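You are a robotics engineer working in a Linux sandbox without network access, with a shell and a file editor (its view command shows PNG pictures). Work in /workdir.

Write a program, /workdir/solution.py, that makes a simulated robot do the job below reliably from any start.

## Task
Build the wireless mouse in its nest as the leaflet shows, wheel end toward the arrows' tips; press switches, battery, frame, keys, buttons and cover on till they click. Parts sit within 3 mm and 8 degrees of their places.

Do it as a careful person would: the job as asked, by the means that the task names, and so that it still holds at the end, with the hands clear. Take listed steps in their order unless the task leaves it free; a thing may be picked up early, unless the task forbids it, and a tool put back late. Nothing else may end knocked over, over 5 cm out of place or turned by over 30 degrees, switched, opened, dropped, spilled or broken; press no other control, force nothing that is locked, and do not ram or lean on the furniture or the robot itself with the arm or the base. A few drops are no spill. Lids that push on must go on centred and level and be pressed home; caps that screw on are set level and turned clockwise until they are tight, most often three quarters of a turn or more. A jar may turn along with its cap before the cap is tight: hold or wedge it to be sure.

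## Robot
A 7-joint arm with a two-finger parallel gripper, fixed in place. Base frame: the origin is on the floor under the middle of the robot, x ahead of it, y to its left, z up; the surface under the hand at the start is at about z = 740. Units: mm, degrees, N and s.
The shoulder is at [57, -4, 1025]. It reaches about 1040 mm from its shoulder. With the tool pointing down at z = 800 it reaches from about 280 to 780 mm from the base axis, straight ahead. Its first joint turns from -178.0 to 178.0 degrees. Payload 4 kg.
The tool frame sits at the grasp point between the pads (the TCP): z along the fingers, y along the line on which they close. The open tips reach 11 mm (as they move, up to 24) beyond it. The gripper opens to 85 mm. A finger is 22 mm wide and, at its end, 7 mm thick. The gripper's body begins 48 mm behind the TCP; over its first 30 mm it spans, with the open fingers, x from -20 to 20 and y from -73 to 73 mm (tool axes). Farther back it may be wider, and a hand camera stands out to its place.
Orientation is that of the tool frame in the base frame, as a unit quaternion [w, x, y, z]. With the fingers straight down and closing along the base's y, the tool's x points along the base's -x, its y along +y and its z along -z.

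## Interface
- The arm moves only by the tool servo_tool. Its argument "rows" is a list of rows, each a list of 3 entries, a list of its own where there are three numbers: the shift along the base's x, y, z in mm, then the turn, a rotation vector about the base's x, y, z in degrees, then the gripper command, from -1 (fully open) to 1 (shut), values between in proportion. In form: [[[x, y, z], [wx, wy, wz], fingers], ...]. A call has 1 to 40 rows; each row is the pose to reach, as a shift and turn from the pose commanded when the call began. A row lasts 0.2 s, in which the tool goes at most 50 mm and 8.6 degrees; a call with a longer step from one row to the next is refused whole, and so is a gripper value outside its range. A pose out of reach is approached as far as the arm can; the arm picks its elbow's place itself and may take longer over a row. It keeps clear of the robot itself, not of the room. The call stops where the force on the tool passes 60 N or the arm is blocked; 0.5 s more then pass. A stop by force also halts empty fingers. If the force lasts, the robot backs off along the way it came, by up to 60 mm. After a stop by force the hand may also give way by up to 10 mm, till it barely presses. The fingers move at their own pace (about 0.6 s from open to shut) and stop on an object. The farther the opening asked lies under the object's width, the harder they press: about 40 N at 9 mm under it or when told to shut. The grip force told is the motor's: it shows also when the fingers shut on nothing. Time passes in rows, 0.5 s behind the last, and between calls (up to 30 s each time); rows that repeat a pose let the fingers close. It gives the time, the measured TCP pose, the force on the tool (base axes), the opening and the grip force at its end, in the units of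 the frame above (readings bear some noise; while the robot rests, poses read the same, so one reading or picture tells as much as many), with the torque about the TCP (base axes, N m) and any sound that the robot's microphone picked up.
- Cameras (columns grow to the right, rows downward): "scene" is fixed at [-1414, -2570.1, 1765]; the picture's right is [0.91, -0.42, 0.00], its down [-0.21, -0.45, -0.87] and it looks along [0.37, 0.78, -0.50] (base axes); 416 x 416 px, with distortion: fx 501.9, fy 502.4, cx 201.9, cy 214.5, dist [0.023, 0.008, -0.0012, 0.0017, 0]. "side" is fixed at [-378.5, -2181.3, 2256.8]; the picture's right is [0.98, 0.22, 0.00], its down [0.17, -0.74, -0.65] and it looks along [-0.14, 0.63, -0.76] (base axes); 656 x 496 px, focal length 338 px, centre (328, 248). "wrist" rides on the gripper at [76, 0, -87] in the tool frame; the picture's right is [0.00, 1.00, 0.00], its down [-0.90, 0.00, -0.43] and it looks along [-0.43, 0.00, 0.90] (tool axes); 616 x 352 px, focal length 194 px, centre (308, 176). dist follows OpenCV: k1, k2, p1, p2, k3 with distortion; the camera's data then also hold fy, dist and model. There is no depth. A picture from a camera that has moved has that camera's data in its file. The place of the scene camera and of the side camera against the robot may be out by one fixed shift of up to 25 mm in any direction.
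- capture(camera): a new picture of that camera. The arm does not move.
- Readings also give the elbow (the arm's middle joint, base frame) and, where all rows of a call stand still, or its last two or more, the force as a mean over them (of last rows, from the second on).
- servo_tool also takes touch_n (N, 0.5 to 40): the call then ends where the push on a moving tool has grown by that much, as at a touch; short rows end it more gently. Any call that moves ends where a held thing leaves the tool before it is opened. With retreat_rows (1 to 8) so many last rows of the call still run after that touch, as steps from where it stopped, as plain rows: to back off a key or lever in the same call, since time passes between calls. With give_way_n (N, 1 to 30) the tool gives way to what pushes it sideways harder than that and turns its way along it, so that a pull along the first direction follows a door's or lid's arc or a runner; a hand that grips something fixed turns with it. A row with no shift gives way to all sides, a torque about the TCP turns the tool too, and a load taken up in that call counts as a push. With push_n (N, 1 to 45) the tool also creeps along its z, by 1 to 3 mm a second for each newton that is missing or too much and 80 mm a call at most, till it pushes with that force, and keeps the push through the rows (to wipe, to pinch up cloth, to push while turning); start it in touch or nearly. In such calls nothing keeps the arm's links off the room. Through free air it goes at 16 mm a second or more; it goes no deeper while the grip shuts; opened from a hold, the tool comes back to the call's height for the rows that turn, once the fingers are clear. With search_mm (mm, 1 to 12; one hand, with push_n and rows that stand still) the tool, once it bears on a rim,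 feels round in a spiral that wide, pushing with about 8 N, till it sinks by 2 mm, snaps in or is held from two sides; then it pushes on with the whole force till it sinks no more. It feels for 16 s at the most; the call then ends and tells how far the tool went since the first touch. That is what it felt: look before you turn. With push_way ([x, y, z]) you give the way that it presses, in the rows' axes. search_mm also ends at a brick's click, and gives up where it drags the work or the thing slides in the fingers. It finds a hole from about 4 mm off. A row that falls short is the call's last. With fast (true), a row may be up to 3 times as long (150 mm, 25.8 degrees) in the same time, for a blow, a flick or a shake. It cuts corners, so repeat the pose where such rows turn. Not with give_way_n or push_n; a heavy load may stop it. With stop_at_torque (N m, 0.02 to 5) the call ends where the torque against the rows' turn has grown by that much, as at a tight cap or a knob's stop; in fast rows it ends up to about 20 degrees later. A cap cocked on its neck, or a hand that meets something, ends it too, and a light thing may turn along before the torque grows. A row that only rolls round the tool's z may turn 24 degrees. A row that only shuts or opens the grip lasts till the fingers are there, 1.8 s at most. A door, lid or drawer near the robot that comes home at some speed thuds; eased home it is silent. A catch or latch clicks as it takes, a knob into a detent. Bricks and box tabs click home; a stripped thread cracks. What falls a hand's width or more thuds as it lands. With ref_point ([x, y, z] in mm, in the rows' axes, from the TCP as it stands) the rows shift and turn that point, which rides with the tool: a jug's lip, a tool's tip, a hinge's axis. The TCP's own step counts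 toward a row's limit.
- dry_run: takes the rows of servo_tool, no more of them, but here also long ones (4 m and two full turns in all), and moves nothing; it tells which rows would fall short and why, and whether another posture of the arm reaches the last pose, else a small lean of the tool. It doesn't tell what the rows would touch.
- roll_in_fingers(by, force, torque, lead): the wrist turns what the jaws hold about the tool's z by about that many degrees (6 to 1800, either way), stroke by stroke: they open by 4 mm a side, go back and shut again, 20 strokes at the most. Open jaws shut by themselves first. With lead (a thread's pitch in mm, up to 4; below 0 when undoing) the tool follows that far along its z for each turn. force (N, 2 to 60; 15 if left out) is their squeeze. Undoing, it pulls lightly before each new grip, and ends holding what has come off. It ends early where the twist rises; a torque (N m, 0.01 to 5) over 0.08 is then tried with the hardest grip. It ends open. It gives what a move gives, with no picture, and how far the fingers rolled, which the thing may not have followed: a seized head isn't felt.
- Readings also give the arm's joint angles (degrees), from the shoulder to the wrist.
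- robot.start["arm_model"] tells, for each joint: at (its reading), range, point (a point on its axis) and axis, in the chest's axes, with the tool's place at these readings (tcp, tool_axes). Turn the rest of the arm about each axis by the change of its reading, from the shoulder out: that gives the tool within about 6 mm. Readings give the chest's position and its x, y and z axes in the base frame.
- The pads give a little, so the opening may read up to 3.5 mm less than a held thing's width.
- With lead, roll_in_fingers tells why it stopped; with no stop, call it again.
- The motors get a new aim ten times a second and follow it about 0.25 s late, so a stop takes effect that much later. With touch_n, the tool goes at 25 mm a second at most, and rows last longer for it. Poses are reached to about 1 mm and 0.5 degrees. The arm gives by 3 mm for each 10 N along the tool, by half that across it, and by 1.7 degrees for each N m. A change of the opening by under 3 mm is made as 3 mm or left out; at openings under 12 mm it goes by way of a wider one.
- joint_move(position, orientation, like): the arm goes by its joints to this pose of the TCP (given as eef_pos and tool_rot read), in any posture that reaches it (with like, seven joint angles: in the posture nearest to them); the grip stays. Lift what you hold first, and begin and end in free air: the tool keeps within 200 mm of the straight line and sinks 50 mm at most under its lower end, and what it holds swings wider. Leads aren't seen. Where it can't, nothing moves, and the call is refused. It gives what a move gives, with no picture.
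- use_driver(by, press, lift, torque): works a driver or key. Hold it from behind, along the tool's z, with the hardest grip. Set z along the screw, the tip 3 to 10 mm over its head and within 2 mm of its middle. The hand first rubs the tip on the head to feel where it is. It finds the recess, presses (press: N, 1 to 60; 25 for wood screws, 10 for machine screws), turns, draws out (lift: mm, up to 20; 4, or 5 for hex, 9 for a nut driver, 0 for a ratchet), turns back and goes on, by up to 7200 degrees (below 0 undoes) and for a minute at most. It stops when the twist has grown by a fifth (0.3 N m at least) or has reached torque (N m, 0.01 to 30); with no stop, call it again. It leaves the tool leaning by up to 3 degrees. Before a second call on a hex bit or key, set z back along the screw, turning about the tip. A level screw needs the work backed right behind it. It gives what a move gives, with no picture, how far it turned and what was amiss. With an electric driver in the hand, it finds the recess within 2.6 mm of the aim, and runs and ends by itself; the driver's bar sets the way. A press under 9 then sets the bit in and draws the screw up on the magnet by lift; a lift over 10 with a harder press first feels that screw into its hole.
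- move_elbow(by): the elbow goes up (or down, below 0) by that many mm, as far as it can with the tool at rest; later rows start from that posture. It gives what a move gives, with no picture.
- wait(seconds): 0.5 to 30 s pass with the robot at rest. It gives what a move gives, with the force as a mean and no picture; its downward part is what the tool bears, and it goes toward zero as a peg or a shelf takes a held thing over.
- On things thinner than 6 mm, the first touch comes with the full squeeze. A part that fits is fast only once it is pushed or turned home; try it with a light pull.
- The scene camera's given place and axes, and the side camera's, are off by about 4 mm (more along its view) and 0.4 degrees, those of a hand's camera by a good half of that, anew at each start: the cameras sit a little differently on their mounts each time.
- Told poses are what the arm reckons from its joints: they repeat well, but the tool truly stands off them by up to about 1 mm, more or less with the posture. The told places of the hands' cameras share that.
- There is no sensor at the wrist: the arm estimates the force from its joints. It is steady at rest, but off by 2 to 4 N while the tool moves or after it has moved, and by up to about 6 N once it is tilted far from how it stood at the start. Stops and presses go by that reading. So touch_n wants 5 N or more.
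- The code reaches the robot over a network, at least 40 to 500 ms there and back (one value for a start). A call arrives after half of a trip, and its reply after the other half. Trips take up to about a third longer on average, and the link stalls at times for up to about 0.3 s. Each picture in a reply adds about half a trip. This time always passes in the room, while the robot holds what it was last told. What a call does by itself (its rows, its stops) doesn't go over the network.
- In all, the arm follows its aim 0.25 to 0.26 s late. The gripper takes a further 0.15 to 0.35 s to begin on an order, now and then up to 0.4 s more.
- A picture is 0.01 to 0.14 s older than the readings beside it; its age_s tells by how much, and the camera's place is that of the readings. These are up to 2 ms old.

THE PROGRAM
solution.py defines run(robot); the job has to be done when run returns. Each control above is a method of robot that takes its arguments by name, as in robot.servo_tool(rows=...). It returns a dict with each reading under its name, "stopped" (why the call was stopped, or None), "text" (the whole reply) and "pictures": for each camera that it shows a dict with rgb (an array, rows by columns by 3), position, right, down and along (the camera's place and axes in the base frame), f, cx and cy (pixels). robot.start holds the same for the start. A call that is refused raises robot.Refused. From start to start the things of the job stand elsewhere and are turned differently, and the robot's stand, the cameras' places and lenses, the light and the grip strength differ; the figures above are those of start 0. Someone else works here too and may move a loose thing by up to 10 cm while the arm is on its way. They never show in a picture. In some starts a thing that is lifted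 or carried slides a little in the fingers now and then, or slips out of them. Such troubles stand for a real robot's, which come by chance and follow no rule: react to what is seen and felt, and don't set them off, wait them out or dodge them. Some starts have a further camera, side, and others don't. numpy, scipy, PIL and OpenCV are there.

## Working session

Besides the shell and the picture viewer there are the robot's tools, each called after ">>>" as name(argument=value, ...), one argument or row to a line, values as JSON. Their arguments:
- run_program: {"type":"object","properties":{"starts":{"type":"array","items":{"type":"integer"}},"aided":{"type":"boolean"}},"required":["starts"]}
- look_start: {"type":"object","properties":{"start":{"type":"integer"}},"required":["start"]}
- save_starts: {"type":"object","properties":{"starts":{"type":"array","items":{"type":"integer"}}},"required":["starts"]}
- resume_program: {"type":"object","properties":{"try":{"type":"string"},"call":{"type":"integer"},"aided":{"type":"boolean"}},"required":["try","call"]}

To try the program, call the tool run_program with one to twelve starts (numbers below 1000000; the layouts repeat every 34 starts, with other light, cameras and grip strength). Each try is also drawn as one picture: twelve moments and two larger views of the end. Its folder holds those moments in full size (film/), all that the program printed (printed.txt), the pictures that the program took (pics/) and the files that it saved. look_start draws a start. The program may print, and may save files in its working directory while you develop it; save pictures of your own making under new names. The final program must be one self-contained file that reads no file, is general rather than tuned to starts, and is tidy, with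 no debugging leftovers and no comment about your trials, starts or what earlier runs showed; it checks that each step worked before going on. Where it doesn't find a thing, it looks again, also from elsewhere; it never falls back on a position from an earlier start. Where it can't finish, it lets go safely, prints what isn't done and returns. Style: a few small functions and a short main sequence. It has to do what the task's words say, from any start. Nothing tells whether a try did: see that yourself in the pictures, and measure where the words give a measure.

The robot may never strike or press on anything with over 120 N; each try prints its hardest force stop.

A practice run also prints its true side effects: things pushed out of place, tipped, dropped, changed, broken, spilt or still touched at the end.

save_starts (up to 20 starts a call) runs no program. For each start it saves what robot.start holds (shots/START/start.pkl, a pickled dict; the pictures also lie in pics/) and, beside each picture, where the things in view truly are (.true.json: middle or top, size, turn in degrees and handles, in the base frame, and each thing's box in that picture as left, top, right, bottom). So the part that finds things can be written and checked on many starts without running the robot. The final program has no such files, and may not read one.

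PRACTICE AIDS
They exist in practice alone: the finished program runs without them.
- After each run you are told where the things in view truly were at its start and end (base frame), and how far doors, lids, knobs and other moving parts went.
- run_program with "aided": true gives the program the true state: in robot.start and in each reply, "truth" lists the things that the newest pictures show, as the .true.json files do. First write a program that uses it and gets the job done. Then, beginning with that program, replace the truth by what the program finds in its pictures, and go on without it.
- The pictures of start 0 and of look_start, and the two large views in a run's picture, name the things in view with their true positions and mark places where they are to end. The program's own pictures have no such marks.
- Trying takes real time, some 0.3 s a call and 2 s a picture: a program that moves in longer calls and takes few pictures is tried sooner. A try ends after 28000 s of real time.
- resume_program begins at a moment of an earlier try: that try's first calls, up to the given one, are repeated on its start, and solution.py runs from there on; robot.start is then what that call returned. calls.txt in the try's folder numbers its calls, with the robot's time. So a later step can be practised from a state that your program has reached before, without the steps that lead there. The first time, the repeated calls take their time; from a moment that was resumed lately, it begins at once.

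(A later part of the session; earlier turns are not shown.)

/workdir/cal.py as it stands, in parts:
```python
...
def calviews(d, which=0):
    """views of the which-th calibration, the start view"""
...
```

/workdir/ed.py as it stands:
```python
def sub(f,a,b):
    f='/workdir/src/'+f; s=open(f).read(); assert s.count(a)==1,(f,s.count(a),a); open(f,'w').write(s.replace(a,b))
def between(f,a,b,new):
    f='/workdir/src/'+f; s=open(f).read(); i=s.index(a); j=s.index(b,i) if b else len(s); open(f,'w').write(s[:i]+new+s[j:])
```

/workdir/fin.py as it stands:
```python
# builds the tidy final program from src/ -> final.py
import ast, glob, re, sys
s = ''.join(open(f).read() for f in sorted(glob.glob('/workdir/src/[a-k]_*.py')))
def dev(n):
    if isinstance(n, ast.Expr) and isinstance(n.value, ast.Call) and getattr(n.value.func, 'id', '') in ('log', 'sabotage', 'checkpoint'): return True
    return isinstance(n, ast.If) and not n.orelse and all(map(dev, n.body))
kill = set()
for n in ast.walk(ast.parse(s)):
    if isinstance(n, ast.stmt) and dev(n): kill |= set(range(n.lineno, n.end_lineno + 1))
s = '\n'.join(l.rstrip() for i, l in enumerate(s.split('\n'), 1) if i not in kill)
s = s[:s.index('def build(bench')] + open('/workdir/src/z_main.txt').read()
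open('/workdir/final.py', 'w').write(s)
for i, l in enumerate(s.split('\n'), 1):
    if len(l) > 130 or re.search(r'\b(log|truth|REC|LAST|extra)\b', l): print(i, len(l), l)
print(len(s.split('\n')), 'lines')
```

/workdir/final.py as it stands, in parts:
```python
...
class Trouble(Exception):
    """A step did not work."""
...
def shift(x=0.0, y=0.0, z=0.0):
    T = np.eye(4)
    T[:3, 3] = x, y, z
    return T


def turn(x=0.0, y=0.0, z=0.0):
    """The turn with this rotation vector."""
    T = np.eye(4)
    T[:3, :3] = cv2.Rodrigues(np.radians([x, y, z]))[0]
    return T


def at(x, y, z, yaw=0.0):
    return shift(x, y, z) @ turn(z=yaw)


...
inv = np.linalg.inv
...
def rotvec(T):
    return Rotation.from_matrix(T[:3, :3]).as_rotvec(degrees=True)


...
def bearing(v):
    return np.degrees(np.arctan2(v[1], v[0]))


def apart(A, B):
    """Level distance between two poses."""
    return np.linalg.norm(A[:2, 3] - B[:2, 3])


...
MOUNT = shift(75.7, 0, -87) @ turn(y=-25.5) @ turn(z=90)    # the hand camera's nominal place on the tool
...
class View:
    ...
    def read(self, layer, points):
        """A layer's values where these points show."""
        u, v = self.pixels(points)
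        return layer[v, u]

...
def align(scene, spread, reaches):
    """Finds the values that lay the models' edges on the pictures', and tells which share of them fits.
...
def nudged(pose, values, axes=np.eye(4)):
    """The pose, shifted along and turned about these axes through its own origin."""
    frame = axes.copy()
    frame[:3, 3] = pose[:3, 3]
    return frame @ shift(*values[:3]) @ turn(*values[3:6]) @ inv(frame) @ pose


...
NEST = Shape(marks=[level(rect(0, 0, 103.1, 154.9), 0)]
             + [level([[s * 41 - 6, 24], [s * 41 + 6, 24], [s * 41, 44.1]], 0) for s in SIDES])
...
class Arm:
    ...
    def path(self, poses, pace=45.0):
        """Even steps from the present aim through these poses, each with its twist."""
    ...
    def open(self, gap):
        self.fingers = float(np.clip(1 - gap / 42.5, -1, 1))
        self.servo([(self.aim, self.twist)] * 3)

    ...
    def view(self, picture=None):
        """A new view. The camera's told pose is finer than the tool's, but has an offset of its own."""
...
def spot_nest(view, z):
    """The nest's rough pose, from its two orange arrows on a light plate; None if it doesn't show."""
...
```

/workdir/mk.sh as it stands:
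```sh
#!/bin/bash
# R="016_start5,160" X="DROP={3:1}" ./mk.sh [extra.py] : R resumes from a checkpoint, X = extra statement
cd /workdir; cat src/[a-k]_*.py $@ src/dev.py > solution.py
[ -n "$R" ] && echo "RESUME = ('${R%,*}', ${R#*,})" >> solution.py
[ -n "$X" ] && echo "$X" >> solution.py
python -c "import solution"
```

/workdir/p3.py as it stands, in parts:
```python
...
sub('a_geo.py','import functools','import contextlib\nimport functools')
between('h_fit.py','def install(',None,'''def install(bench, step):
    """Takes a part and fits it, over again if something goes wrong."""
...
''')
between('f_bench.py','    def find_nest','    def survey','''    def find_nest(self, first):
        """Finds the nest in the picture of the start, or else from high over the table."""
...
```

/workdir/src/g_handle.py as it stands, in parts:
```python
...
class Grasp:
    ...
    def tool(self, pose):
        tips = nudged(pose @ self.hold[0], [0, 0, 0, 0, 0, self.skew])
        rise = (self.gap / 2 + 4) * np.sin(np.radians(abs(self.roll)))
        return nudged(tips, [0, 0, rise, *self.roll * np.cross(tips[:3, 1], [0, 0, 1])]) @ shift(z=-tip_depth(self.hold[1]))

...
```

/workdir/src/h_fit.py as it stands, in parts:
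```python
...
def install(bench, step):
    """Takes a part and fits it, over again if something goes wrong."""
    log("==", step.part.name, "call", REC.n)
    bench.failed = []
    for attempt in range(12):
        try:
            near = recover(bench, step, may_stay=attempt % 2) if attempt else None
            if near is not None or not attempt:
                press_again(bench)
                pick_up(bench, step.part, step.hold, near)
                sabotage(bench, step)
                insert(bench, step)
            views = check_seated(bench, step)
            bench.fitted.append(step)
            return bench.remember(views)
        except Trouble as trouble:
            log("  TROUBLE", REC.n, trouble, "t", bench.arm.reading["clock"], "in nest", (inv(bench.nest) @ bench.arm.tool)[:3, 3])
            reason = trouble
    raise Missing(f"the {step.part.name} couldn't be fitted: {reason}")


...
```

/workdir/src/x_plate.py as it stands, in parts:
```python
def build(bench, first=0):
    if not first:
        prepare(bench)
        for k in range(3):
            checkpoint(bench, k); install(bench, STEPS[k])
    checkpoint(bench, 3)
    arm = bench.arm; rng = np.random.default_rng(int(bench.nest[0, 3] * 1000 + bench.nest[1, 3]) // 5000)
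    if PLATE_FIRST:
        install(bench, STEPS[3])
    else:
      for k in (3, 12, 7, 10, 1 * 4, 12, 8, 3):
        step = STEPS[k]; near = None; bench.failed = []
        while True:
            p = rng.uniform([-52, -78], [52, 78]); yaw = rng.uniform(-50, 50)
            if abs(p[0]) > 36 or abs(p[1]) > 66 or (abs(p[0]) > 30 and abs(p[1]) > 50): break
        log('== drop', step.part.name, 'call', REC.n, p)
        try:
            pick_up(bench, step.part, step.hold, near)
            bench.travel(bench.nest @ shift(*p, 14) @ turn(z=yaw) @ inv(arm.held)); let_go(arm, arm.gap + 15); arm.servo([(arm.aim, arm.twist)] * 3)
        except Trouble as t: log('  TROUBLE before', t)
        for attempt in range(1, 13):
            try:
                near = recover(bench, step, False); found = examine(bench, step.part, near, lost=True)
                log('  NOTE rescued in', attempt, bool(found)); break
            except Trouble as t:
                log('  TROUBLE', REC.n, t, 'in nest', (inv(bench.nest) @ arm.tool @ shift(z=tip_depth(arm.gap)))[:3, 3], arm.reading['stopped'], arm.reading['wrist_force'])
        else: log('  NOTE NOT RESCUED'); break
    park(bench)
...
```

View /workdir/v/cal.png

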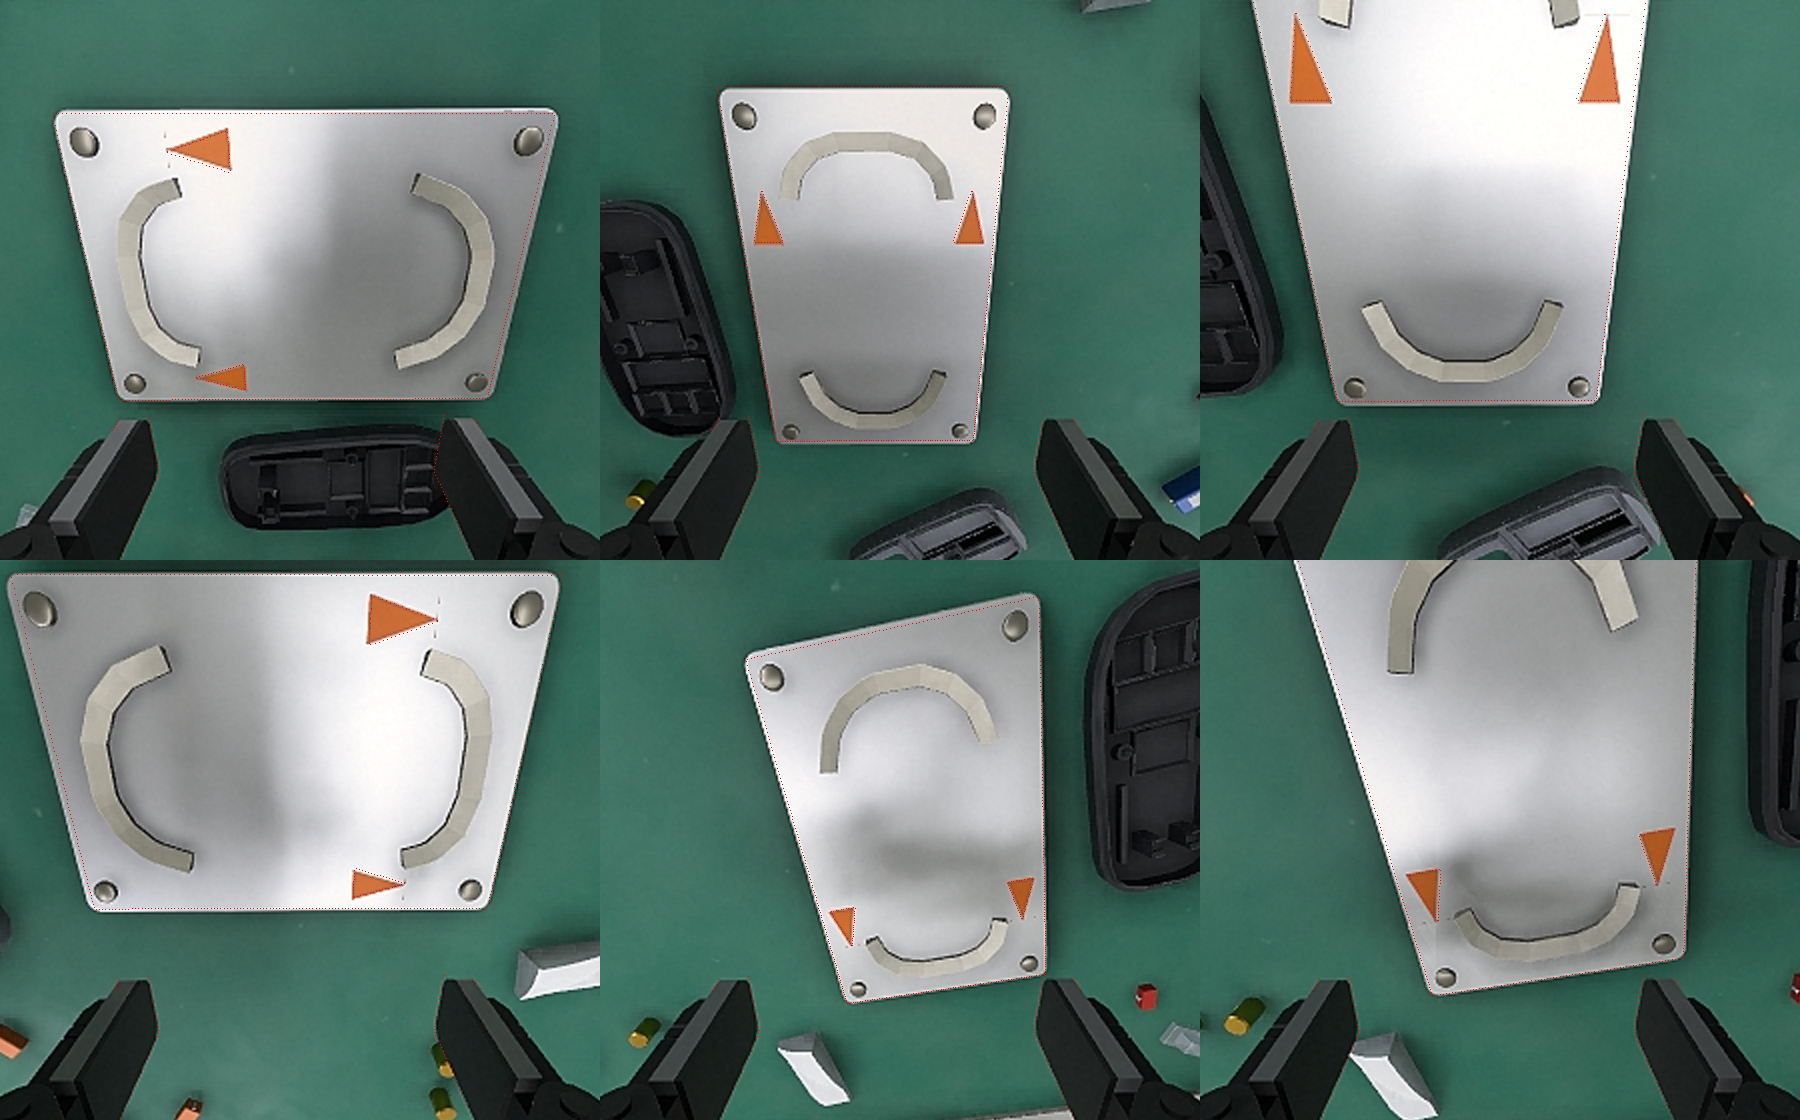

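```bash
cd /workdir; cat > cal2.py <<'E'
from cal import *
v0,V=calviews('runs/053_start229',1)
cs=[v for v in V if v.tool[2,3]<840]
def cal(views,nest,mount0=MOUNT,reaches=(12,9,7,5,3,2,1.5,1.25,1.25),spread=[20,20,0.3,0.01,0.01,20,5,5,8,1,1,1]):
    def scene(values):
        mount = mount0 @ shift(*values[6:9]) @ turn(*values[9:])
        return [(view, view.tool @ mount, shape, pose, ()) for view in views for shape, pose in ((NEST, nudged(nest, values)), (view.fingers, view.tool))]
    values,score=align(scene,spread,reaches)
    return nudged(nest,values),mount0@shift(*values[6:9])@turn(*values[9:]),score
def show(n,m,s): print(n[:3,3],round(bearing(n[:,1])-90,2),(inv(MOUNT)@m)[:3,3],rotvec(inv(MOUNT)@m),round(s,2))
if __name__=='__main__':
  n0=spot_nest(v0,750.2); R=(12,9,7,5,3,2,1.5,1.25,1.25)
  for k in range(1,10): show(*cal(cs[:6],n0,reaches=R[:k]))
  print('from truth')
  nt=at(533.7,364.3,750.2,-45)
  for views in (cs[:6],cs[6:12]):
    for R in ((12,9,7,5,3,2,1.5,1.25,1.25),(12,12,9,9,7,7,5,5,4,3,3,2,2,1.5,1.25,1.25)): show(*cal(views,nt,reaches=R)); show(*cal(views,n0,reaches=R))
  v=cs[0]; print(v.rgb[48:64,300].mean(1), v.rgb[194:210,300].mean(1))
E
python cal2.py
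```

```text
[539.77 356.94 747.23] -45.05 [-1.08 -0.82  4.69] [ 0.2   0.67 -0.62] 0.2
[538.9  356.72 749.42] -45.4 [-0.54 -1.22  5.02] [ 0.04  0.61 -0.15] 0.34
[538.93 356.79 750.08] -45.15 [-0.22 -1.23  5.05] [0.03 0.55 0.06] 0.43
[539.   356.78 750.15] -45.05 [ 0.04 -1.2   5.08] [0.04 0.45 0.11] 0.45
[539.02 356.77 750.19] -45.05 [ 0.19 -1.18  5.08] [0.05 0.39 0.14] 0.47
[539.04 356.75 750.21] -45.03 [ 0.19 -1.17  5.06] [0.06 0.39 0.15] 0.48
[539.04 356.76 750.23] -45.04 [ 0.19 -1.16  5.05] [0.06 0.39 0.15] 0.48
[539.04 356.76 750.24] -45.05 [ 0.21 -1.16  5.04] [0.06 0.38 0.15] 0.48
[539.04 356.76 750.24] -45.05 [ 0.21 -1.16  5.04] [0.06 0.38 0.15] 0.48
from truth
[532.87 362.97 750.21] -45.06 [ 0.32 -1.13  5.07] [0.04 0.32 0.14] 0.86
[539.04 356.76 750.24] -45.05 [ 0.21 -1.16  5.04] [0.06 0.38 0.15] 0.48
[532.87 362.97 750.21] -45.06 [ 0.32 -1.13  5.07] [0.04 0.32 0.14] 0.86
[532.87 362.97 750.21] -45.06 [ 0.32 -1.13  5.07] [0.04 0.32 0.14] 0.86
[532.86 362.98 750.08] -45.1 [ 0.31 -1.13  5.06] [0.04 0.34 0.17] 0.85
[532.86 362.98 750.08] -45.1 [ 0.31 -1.13  5.06] [0.04 0.34 0.16] 0.85
[532.86 362.98 750.08] -45.1 [ 0.31 -1.13  5.06] [0.04 0.34 0.16] 0.85
[532.86 362.98 750.08] -45.1 [ 0.31 -1.13  5.06] [0.04 0.34 0.17] 0.85
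[ 78.67  76.33  74.33  71.67  73.67  66.33  76.67 255.   242.   239.67 241.   241.   239.67 240.   240.   239.67] [138.   139.33 140.67 141.67 142.   157.    59.    38.33  46.67  47.67  47.    54.    51.33  58.67  59.33  61.67]
```

```bash
cd /workdir; cat > cal3.py <<'E'
from cal2 import *
from multiprocessing import Pool
import time, os
cv2.setNumThreads(1)
LONG=(12,12,9,9,7,7,5,5,3,3,2,1.5,1.25,1.25)
def one(d):
  try:
    v0,V=calviews(d,0)
    cs=[v for v in V if v.tool[2,3]<840][:6]
    if len(cs)<6 or abs(cs[2].tool[2,3]-798)>2: return None
    sp=[spot_nest(v,750.2) for v in cs]; got=[s for s in sp if s is not None]
    n0=spot_nest(v0,750.2)
    t=time.process_time(); res=[cal(cs,s) for s in got]; t=time.process_time()-t
    best=max(res,key=lambda r:r[2]) if res else cal(cs,n0,reaches=LONG)
    ref=best[0].copy(); ref[2,3]=750.2
    bad=lambda r:np.linalg.norm((r[0]-best[0])[:3,3])>0.3
    pert=[ref@at(12*np.cos(a),12*np.sin(a),0,1.5) for a in (0,1.57,3.14,4.71)]
    return '%s best %.2f z %.2f n0err %s spots %s bad %d | pert short %d long %d t %.1f'%(d[5:],best[2],best[0][2,3]-750.2,'-' if n0 is None else '%.0f'%apart(n0,ref),[None if s is None else round(apart(s,ref)) for s in sp],sum(map(bad,res)),sum(bad(cal(cs,p)) for p in pert),sum(bad(cal(cs,p,reaches=LONG)) for p in pert),t)
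  except Exception as e: return None
if __name__=='__main__':
    D={}
    for d in sorted(glob.glob('runs/0[3-5]*_start*')):
        if os.path.exists(d+'/rec.pkl') and os.path.exists(d+'/out.txt') and open(d+'/out.txt').read(9) in ('calib [ ','calib [  ','  TROUBLE') or (os.path.exists(d+'/out.txt') and open(d+'/out.txt').read(5)=='calib'): D[d.split('start')[1]]=d
    out=[r for r in Pool(4).map(one,list(D.values())) if r]
    open('cal3.txt','w').write('\n'.join(out)+'\n'); print(len(out))
E
OMP_NUM_THREADS=1 OPENBLAS_NUM_THREADS=1 timeout 560 python cal3.py; awk '{s+=$(NF-4); l+=$(NF-2)} END {print "short",s,"long",l,"of",4*NR}' cal3.txt; awk '{print $7}' cal3.txt | sort -n | uniq -c | tr '\n' ';'; echo; grep -v "bad 0" cal3.txt; sort -k3 -n cal3.txt | head -8
```

```text
30
short 118 long 98 of 120
      7 -;      6 1;      6 2;      2 3;      3 4;      3 5;      1 6;      1 8;      1 11;
043_start74 best 0.76 z 0.57 n0err - spots [2, 2, 2, 2, 2, 3] bad 0 | pert short 3 long 2 t 2.7
043_start81 best 0.77 z -0.68 n0err 5 spots [1, 1, 2, 0, 2, 1] bad 0 | pert short 4 long 4 t 2.7
042_start52 best 0.79 z -0.35 n0err 6 spots [1, 1, 1, 1, 1, 1] bad 0 | pert short 4 long 4 t 2.6
043_start73 best 0.81 z -0.03 n0err 2 spots [4, 4, 5, 4, 1, 2] bad 0 | pert short 3 long 2 t 2.6
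033_start11 best 0.83 z -0.25 n0err 2 spots [2, 2, 2, 1, 1, 1] bad 0 | pert short 4 long 4 t 2.6
039_start33 best 0.83 z 0.00 n0err - spots [3, 2, 1, 2, 4, 4] bad 0 | pert short 4 long 1 t 2.4
050_start102 best 0.83 z 0.40 n0err - spots [2, 2, 2, 2, 1, 1] bad 0 | pert short 4 long 3 t 2.8
050_start105 best 0.83 z 0.46 n0err 2 spots [3, 3, 4, 3, 2, 2] bad 0 | pert short 4 long 4 t 2.6
```

```bash
cd /workdir; python - <<'E'
from ed import *
sub('f_bench.py','''        def scene(values):
            mount = MOUNT @ shift(*values[6:9]) @ turn(*values[9:])
            return [(view, view.tool @ mount, shape, pose, ()) for view in views
                    for shape, pose in ((NEST, nudged(self.nest, values)), (view.fingers, view.tool))]

        values, score = align(scene, [20, 20, 0.3, 0.01, 0.01, 20, 5, 5, 8, 1, 1, 1], (12, 9, 7, 5, 3, 2, 1.5, 1.25, 1.25))
        if score < 0.5:
            raise Trouble("the camera couldn't be calibrated on the nest")
        arm.mount, self.nest = MOUNT @ shift(*values[6:9]) @ turn(*values[9:]), nudged(self.nest, values)
''','''        def scene(nest, values):
            mount = MOUNT @ shift(*values[6:9]) @ turn(*values[9:])
            return [(view, view.tool @ mount, shape, pose, ()) for view in views
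                    for shape, pose in ((NEST, nudged(nest, values)), (view.fingers, view.tool))]

        guesses = [self.nest] + [nest for view in views if (nest := spot_nest(view, self.table + 10)) is not None]
        spread, reaches = [20, 20, 0.3, 0.01, 0.01, 20, 5, 5, 8, 1, 1, 1], (12, 9, 7, 5, 3, 2, 1.5, 1.25, 1.25)
        fits = [(nest, *align(functools.partial(scene, nest), spread, reaches)) for nest in guesses]
        nest, values, score = max(fits, key=lambda found: found[2])
        if score < 0.5:
            raise Trouble("the camera couldn't be calibrated on the nest")
        arm.mount, self.nest = MOUNT @ shift(*values[6:9]) @ turn(*values[9:]), nudged(nest, values)
''')
sub('h_fit.py','for attempt in range(12):','for attempt in range(20):')
E
./mk.sh src/x_plate.py
```

```text
(no output)
```

>>> run_program(
  starts=[229,213,221,232],
  aided=true,
)

```text
start 229: the program ran to its end; ended at 1010 s after 485 calls; force stops 0; side effects: none; picture: runs/054_start229/film.png
truly, at the start (base frame, mm): mouse bottom middle [450.0, 423.0, 749.0], turned -41.0 degrees; mouse board middle [287.0, 437.0, 757.0], turned -15.0 degrees; scroll wheel middle [395.0, 495.0, 758.0], turned 53.0 degrees; battery pack middle [585.0, 155.0, 746.0], turned 176.0 degrees; mouse frame middle [439.0, 225.0, 748.0], turned -102.0 degrees; left mouse button middle [591.0, 2.0, 748.0], turned -163.0 degrees; right mouse button middle [684.0, 397.0, 748.0], turned -38.0 degrees; board rest middle [285.0, 430.0, 746.0], turned -15.0 degrees; wheel stand middle [395.0, 495.0, 750.0], turned -37.0 degrees
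truly, at the end (base frame, mm): mouse bottom middle [533.0, 364.0, 759.0], turned -45.0 degrees; sensor lens middle [531.0, 361.0, 759.0], turned 134.0 degrees; mouse board middle [544.0, 374.0, 763.0], turned -45.0 degrees; scroll wheel middle [395.0, 495.0, 758.0], turned 53.0 degrees; brass weight middle [358.0, 378.0, 747.0], turned 6.0 degrees; micro switch middle [240.0, 515.0, 743.0], turned -171.0 degrees; battery pack middle [605.0, 281.0, 746.0], turned 27.0 degrees; mouse frame middle [365.0, 279.0, 748.0], turned -106.0 degrees; speed key middle [523.0, 179.0, 743.0], turned -19.0 degrees; speed key middle [417.0, 327.0, 744.0], turned -75.0 degrees; left mouse button middle [591.0, 2.0, 748.0], turned -163.0 degrees; board rest middle [285.0, 430.0, 746.0], turned -15.0 degrees; wheel stand middle [395.0, 495.0, 750.0], turned -37.0 degrees

start 213: the program ran to its end; ended at 1014 s after 509 calls; force stops 0; side effects: none; picture: runs/054_start213/film.png
truly, at the start (base frame, mm): mouse bottom middle [548.0, 143.0, 749.0], turned -120.0 degrees; sensor lens middle [372.0, 195.0, 746.0], turned -166.0 degrees; mouse board middle [613.0, 251.0, 757.0], turned -86.0 degrees; scroll wheel middle [464.0, 333.0, 758.0], turned -17.0 degrees; brass weight middle [706.0, 153.0, 747.0], turned 115.0 degrees; brass weight middle [627.0, -245.0, 747.0], turned -14.0 degrees; brass weight middle [544.0, -220.0, 747.0], turned 101.0 degrees; micro switch middle [641.0, 353.0, 743.0], turned -41.0 degrees; micro switch middle [454.0, 15.0, 743.0], turned -120.0 degrees; micro switch middle [459.0, 234.0, 743.0], turned 1.0 degrees; battery pack middle [443.0, -147.0, 746.0], turned 134.0 degrees; mouse frame middle [524.0, -67.0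, 748.0], turned 73.0 degrees; speed key middle [522.0, -326.0, 743.0], turned -62.0 degrees; speed key middle [463.0, 51.0, 743.0], turned -154.0 degrees; left mouse button middle [360.0, -97.0, 748.0], turned 74.0 degrees; right mouse button middle [523.0, -271.0, 748.0], turned 29.0 degrees
truly, at the end (base frame, mm): mouse bottom middle [584.0, 30.0, 759.0], turned -90.0 degrees; sensor lens middle [581.0, 29.0, 759.0], turned 91.0 degrees; mouse board middle [600.0, 30.0, 763.0], turned -89.0 degrees; scroll wheel middle [464.0, 333.0, 758.0], turned -17.0 degrees; brass weight middle [615.0, -35.0, 745.0], turned 180.0 degrees; brass weight middle [627.0, -245.0, 747.0], turned -14.0 degrees; brass weight middle [544.0, -220.0, 747.0], turned 101.0 degrees; micro switch middle [641.0, 353.0, 743.0], turned -41.0 degrees; micro switch middle [461.0, 72.0, 744.0], turned 10.0 degrees; micro switch middle [459.0, 234.0, 743.0], turned 1.0 degrees; battery pack middle [555.0, 134.0, 746.0], turned 131.0 degrees; mouse frame middle [524.0, -67.0, 748.0], turned 73.0 degrees; speed key middle [522.0, -326.0, 743.0], turned -62.0 degrees; speed key middle [461.0, 7.0, 748.0], turned -25.0 degrees; left mouse button middle [360.0, -97.0, 748.0], turned 74.0 degrees; right mouse button middle [523.0, -271.0, 748.0], turned 29.0 degrees

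start 221: the program ran to its end; ended at 878 s after 452 calls; force stops 0; side effects: none; picture: runs/054_start221/film.png
truly, at the start (base frame, mm): mouse bottom middle [363.0, 245.0, 749.0], turned -105.0 degrees; sensor lens middle [675.0, 197.0, 746.0], turned -78.0 degrees; mouse board middle [631.0, 90.0, 757.0], turned -96.0 degrees; scroll wheel middle [612.0, 262.0, 758.0], turned 17.0 degrees; brass weight middle [487.0, 61.0, 747.0], turned 77.0 degrees; brass weight middle [523.0, -165.0, 747.0], turned 125.0 degrees; brass weight middle [634.0, -88.0, 747.0], turned -79.0 degrees; micro switch middle [541.0, 82.0, 743.0], turned -151.0 degrees; micro switch middle [595.0, 177.0, 743.0], turned -155.0 degrees; micro switch middle [528.0, 147.0, 743.0], turned -47.0 degrees; battery pack middle [524.0, -103.0, 746.0], turned -58.0 degrees; mouse frame middle [358.0, -7.0, 748.0], turned -130.0 degrees; speed key middle [445.0, -173.0, 743.0], turned -177.0 degrees; speed key middle [659.0, -44.0, 743.0], turned -69.0 degrees; left mouse button middle [311.0, -214.0, 748.0], turned -128.0 degrees; right mouse button middle [323.0, -294.0, 748.0], turned 12.0 degrees
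truly, at the end (base frame, mm): mouse bottom middle [534.0, -20.0, 759.0], turned -89.0 degrees; sensor lens middle [531.0, -20.0, 759.0], turned 92.0 degrees; mouse board middle [549.0, -20.0, 763.0], turned -89.0 degrees; scroll wheel middle [612.0, 262.0, 758.0], turned 17.0 degrees; brass weight middle [541.0, 71.0, 747.0], turned -64.0 degrees; brass weight middle [523.0, -165.0, 747.0], turned 125.0 degrees; brass weight middle [634.0, -88.0, 747.0], turned -79.0 degrees; micro switch middle [627.0, -5.0, 744.0], turned 24.0 degrees; micro switch middle [595.0, 177.0, 743.0], turned -155.0 degrees; micro switch middle [528.0, 147.0, 743.0], turned -47.0 degrees; battery pack middle [412.0, -103.0, 746.0], turned 163.0 degrees; mouse frame middle [358.0, -7.0, 748.0], turned -130.0 degrees; speed key middle [445.0, -173.0, 743.0], turned -177.0 degrees; speed key middle [436.0, 6.0, 743.0], turned 31.0 degrees; left mouse button middle [311.0, -214.0, 748.0], turned -128.0 degrees; right mouse button middle [323.0, -294.0, 748.0], turned 12.0 degrees

start 232: the program ran to its end; ended at 1051 s after 539 calls; force stops 0; side effects: none; picture: runs/054_start232/film.png
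truly, at the start (base frame, mm): mouse bottom middle [169.0, 411.0, 749.0], turned 109.0 degrees; mouse board middle [307.0, 585.0, 757.0], turned -51.0 degrees; brass weight middle [294.0, 431.0, 747.0], turned -65.0 degrees; brass weight middle [371.0, 481.0, 747.0], turned 152.0 degrees; micro switch middle [404.0, 558.0, 743.0], turned -34.0 degrees; micro switch middle [411.0, 515.0, 743.0], turned 121.0 degrees; micro switch middle [256.0, 531.0, 743.0], turned 105.0 degrees; battery pack middle [536.0, 320.0, 746.0], turned 21.0 degrees; mouse frame middle [433.0, 248.0, 748.0], turned -177.0 degrees; speed key middle [599.0, 271.0, 743.0], turned 76.0 degrees; left mouse button middle [610.0, 45.0, 748.0], turned -171.0 degrees; right mouse button middle [470.0, 108.0, 748.0], turned 93.0 degrees; palm cover middle [673.0, 217.0, 748.0], turned 99.0 degrees; trackball board middle [763.0, 148.0, 757.0], turned -45.0 degrees
truly, at the end (base frame, mm): mouse bottom middle [462.0, 434.0, 759.0], turned -45.0 degrees; sensor lens middle [460.0, 432.0, 759.0], turned -45.0 degrees; mouse board middle [473.0, 445.0, 763.0], turned -45.0 degrees; scroll wheel middle [237.0, 680.0, 758.0], turned 25.0 degrees; brass weight middle [294.0, 431.0, 747.0], turned -65.0 degrees; brass weight middle [522.0, 359.0, 745.0], turned 13.0 degrees; micro switch middle [256.0, 531.0, 743.0], turned 105.0 degrees; battery pack middle [380.0, 504.0, 746.0], turned -8.0 degrees; mouse frame middle [433.0, 248.0, 748.0], turned -177.0 degrees; speed key middle [599.0, 271.0, 743.0], turned 76.0 degrees; left mouse button middle [610.0, 45.0, 748.0], turned -171.0 degrees; right mouse button middle [470.0, 108.0, 748.0], turned 93.0 degrees; palm cover middle [673.0, 217.0,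 748.0], turned 99.0 degrees; board rest middle [301.0, 580.0, 746.0], turned -51.0 degrees; mouse leaflet middle [644.0, 581.0, 873.0], turned -49.0 degrees
```

```bash
cd /workdir; for d in runs/054_*; do echo "# $d $(grep -m1 ^calib $d/out.txt | sed 's/  */ /g')"; grep -E "== drop|TROUBLE|NOTE (res|NOT)|Traceback|Error" $d/out.txt | sed 's/  */ /g;s/== drop/\n/;s/NOTE rescued in/OK/;s/stopped in row [0-9]*: the force on the tool/F/' | cut -c1-95 | tr '\n' ' ' | fold -w 400; echo; done
```

```text
# runs/054_start213 calib [-1.17 -0.26 -0.13 -0. 0. -0.02 0.08 -1.42 2.11 -0.03 -0.17 -0.18] 0.85 [583.95 29.92 750.07]
  switch call 116 [-34.07 58.8 ]  OK 1 True   key call 176 [46.89 1.2 ]  OK 1 True   weight call 237 [47.06 68.66]  OK 1 True   battery call 261 [-23.24 69.85]  OK 1 True   switch call 299 [-42.03 -77.05]  OK 1 True   key call 324 [38.3 -4.83]  OK 1 True   weight call 379 [51.78 30.05]  OK 1 True   switch call 424 [ 44.01 -11.38]  OK 1 True 
# runs/054_start221 calib [ 4.32 0.75 0.1 0. 0. 0.28 -0.59 -1.98 -5.65 -0.05 -0.09 -0.16] 0.84 [533.92 -20.01 750.3 ]
  switch call 117 [ 50.17 -71.7 ]  OK 1 True   key call 181 [-3.72 72.45]  OK 1 True   weight call 242 [-46.25 21.2 ]  OK 1 True   battery call 278 [ 49.41 -54.4 ]  OK 1 True   switch call 316 [-46.61 33.24]  OK 1 True   key call 355 [-43.43 -77.3 ]  OK 1 True   weight call 385 [-11.34 74.91]  OK 1 True   switch call 423 [-18.34 77.01]  OK 1 True 
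# runs/054_start229 calib [ 0.81 -1.76 0.03 0. 0. -0.25 0.28 -1.19 5.08 0. 0.35 0.17] 0.87 [532.86 362.96 750.23]
  switch call 134 [ 50.17 -71.7 ]  OK 1 True   key call 179 [-3.72 72.45]  OK 1 True   weight call 237 [-46.25 21.2 ]  OK 1 True   battery call 273 [ 49.41 -54.4 ]  OK 1 True   switch call 311 [-46.61 33.24]  OK 1 True   key call 366 [-43.43 -77.3 ]  OK 1 True   weight call 396 [-11.34 74.91]  OK 1 True   switch call 456 [-18.34 77.01]  OK 1 True 
# runs/054_start232 calib [-1.38 1.98 0.26 0. 0. 0.04 0.19 2.46 -2.59 -0.28 -0.01 0.04] 0.86 [462.97 434.24 750.46]
 TROUBLE 106 it slipped out of the fingers t 199.0 in nest [-25.61 -11.84 74.04]   switch call 157 [ 10.49 -66.17]  OK 1 True   key call 212 [-17.3 -72.08]  OK 1 True   weight call 274 [-48.36 -77.57]  OK 1 True   battery call 297 [-47.61 -54.32]  OK 1 True   switch call 335 [51.19 44.29]  OK 1 True   key call 412 [51.28 61.02]  OK 1 True   weight call 445 [46.56 12.2 ]  OK 1 True   switch call 50
6 [-46.25 -77.8 ]  TROUBLE before the fingers met something  OK 1 True 
```

```bash
cd /workdir; python fin.py && cp final.py solution.py && cp final.py bak/final_c.py && cp -r src bak/src_055; diff bak/final_b.py final.py
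```

```text
1493 lines
773c773
<         def scene(values):
---
>         def scene(nest, values):
776c776
<                     for shape, pose in ((NEST, nudged(self.nest, values)), (view.fingers, view.tool))]
---
>                     for shape, pose in ((NEST, nudged(nest, values)), (view.fingers, view.tool))]
778c778,781
<         values, score = align(scene, [20, 20, 0.3, 0.01, 0.01, 20, 5, 5, 8, 1, 1, 1], (12, 9, 7, 5, 3, 2, 1.5, 1.25, 1.25))
---
>         guesses = [self.nest] + [nest for view in views if (nest := spot_nest(view, self.table + 10)) is not None]
>         spread, reaches = [20, 20, 0.3, 0.01, 0.01, 20, 5, 5, 8, 1, 1, 1], (12, 9, 7, 5, 3, 2, 1.5, 1.25, 1.25)
>         fits = [(nest, *align(functools.partial(scene, nest), spread, reaches)) for nest in guesses]
>         nest, values, score = max(fits, key=lambda found: found[2])
781c784
<         arm.mount, self.nest = MOUNT @ shift(*values[6:9]) @ turn(*values[9:]), nudged(self.nest, values)
---
>         arm.mount, self.nest = MOUNT @ shift(*values[6:9]) @ turn(*values[9:]), nudged(nest, values)
1431c1434
<     for attempt in range(12):
---
>     for attempt in range(20):
```

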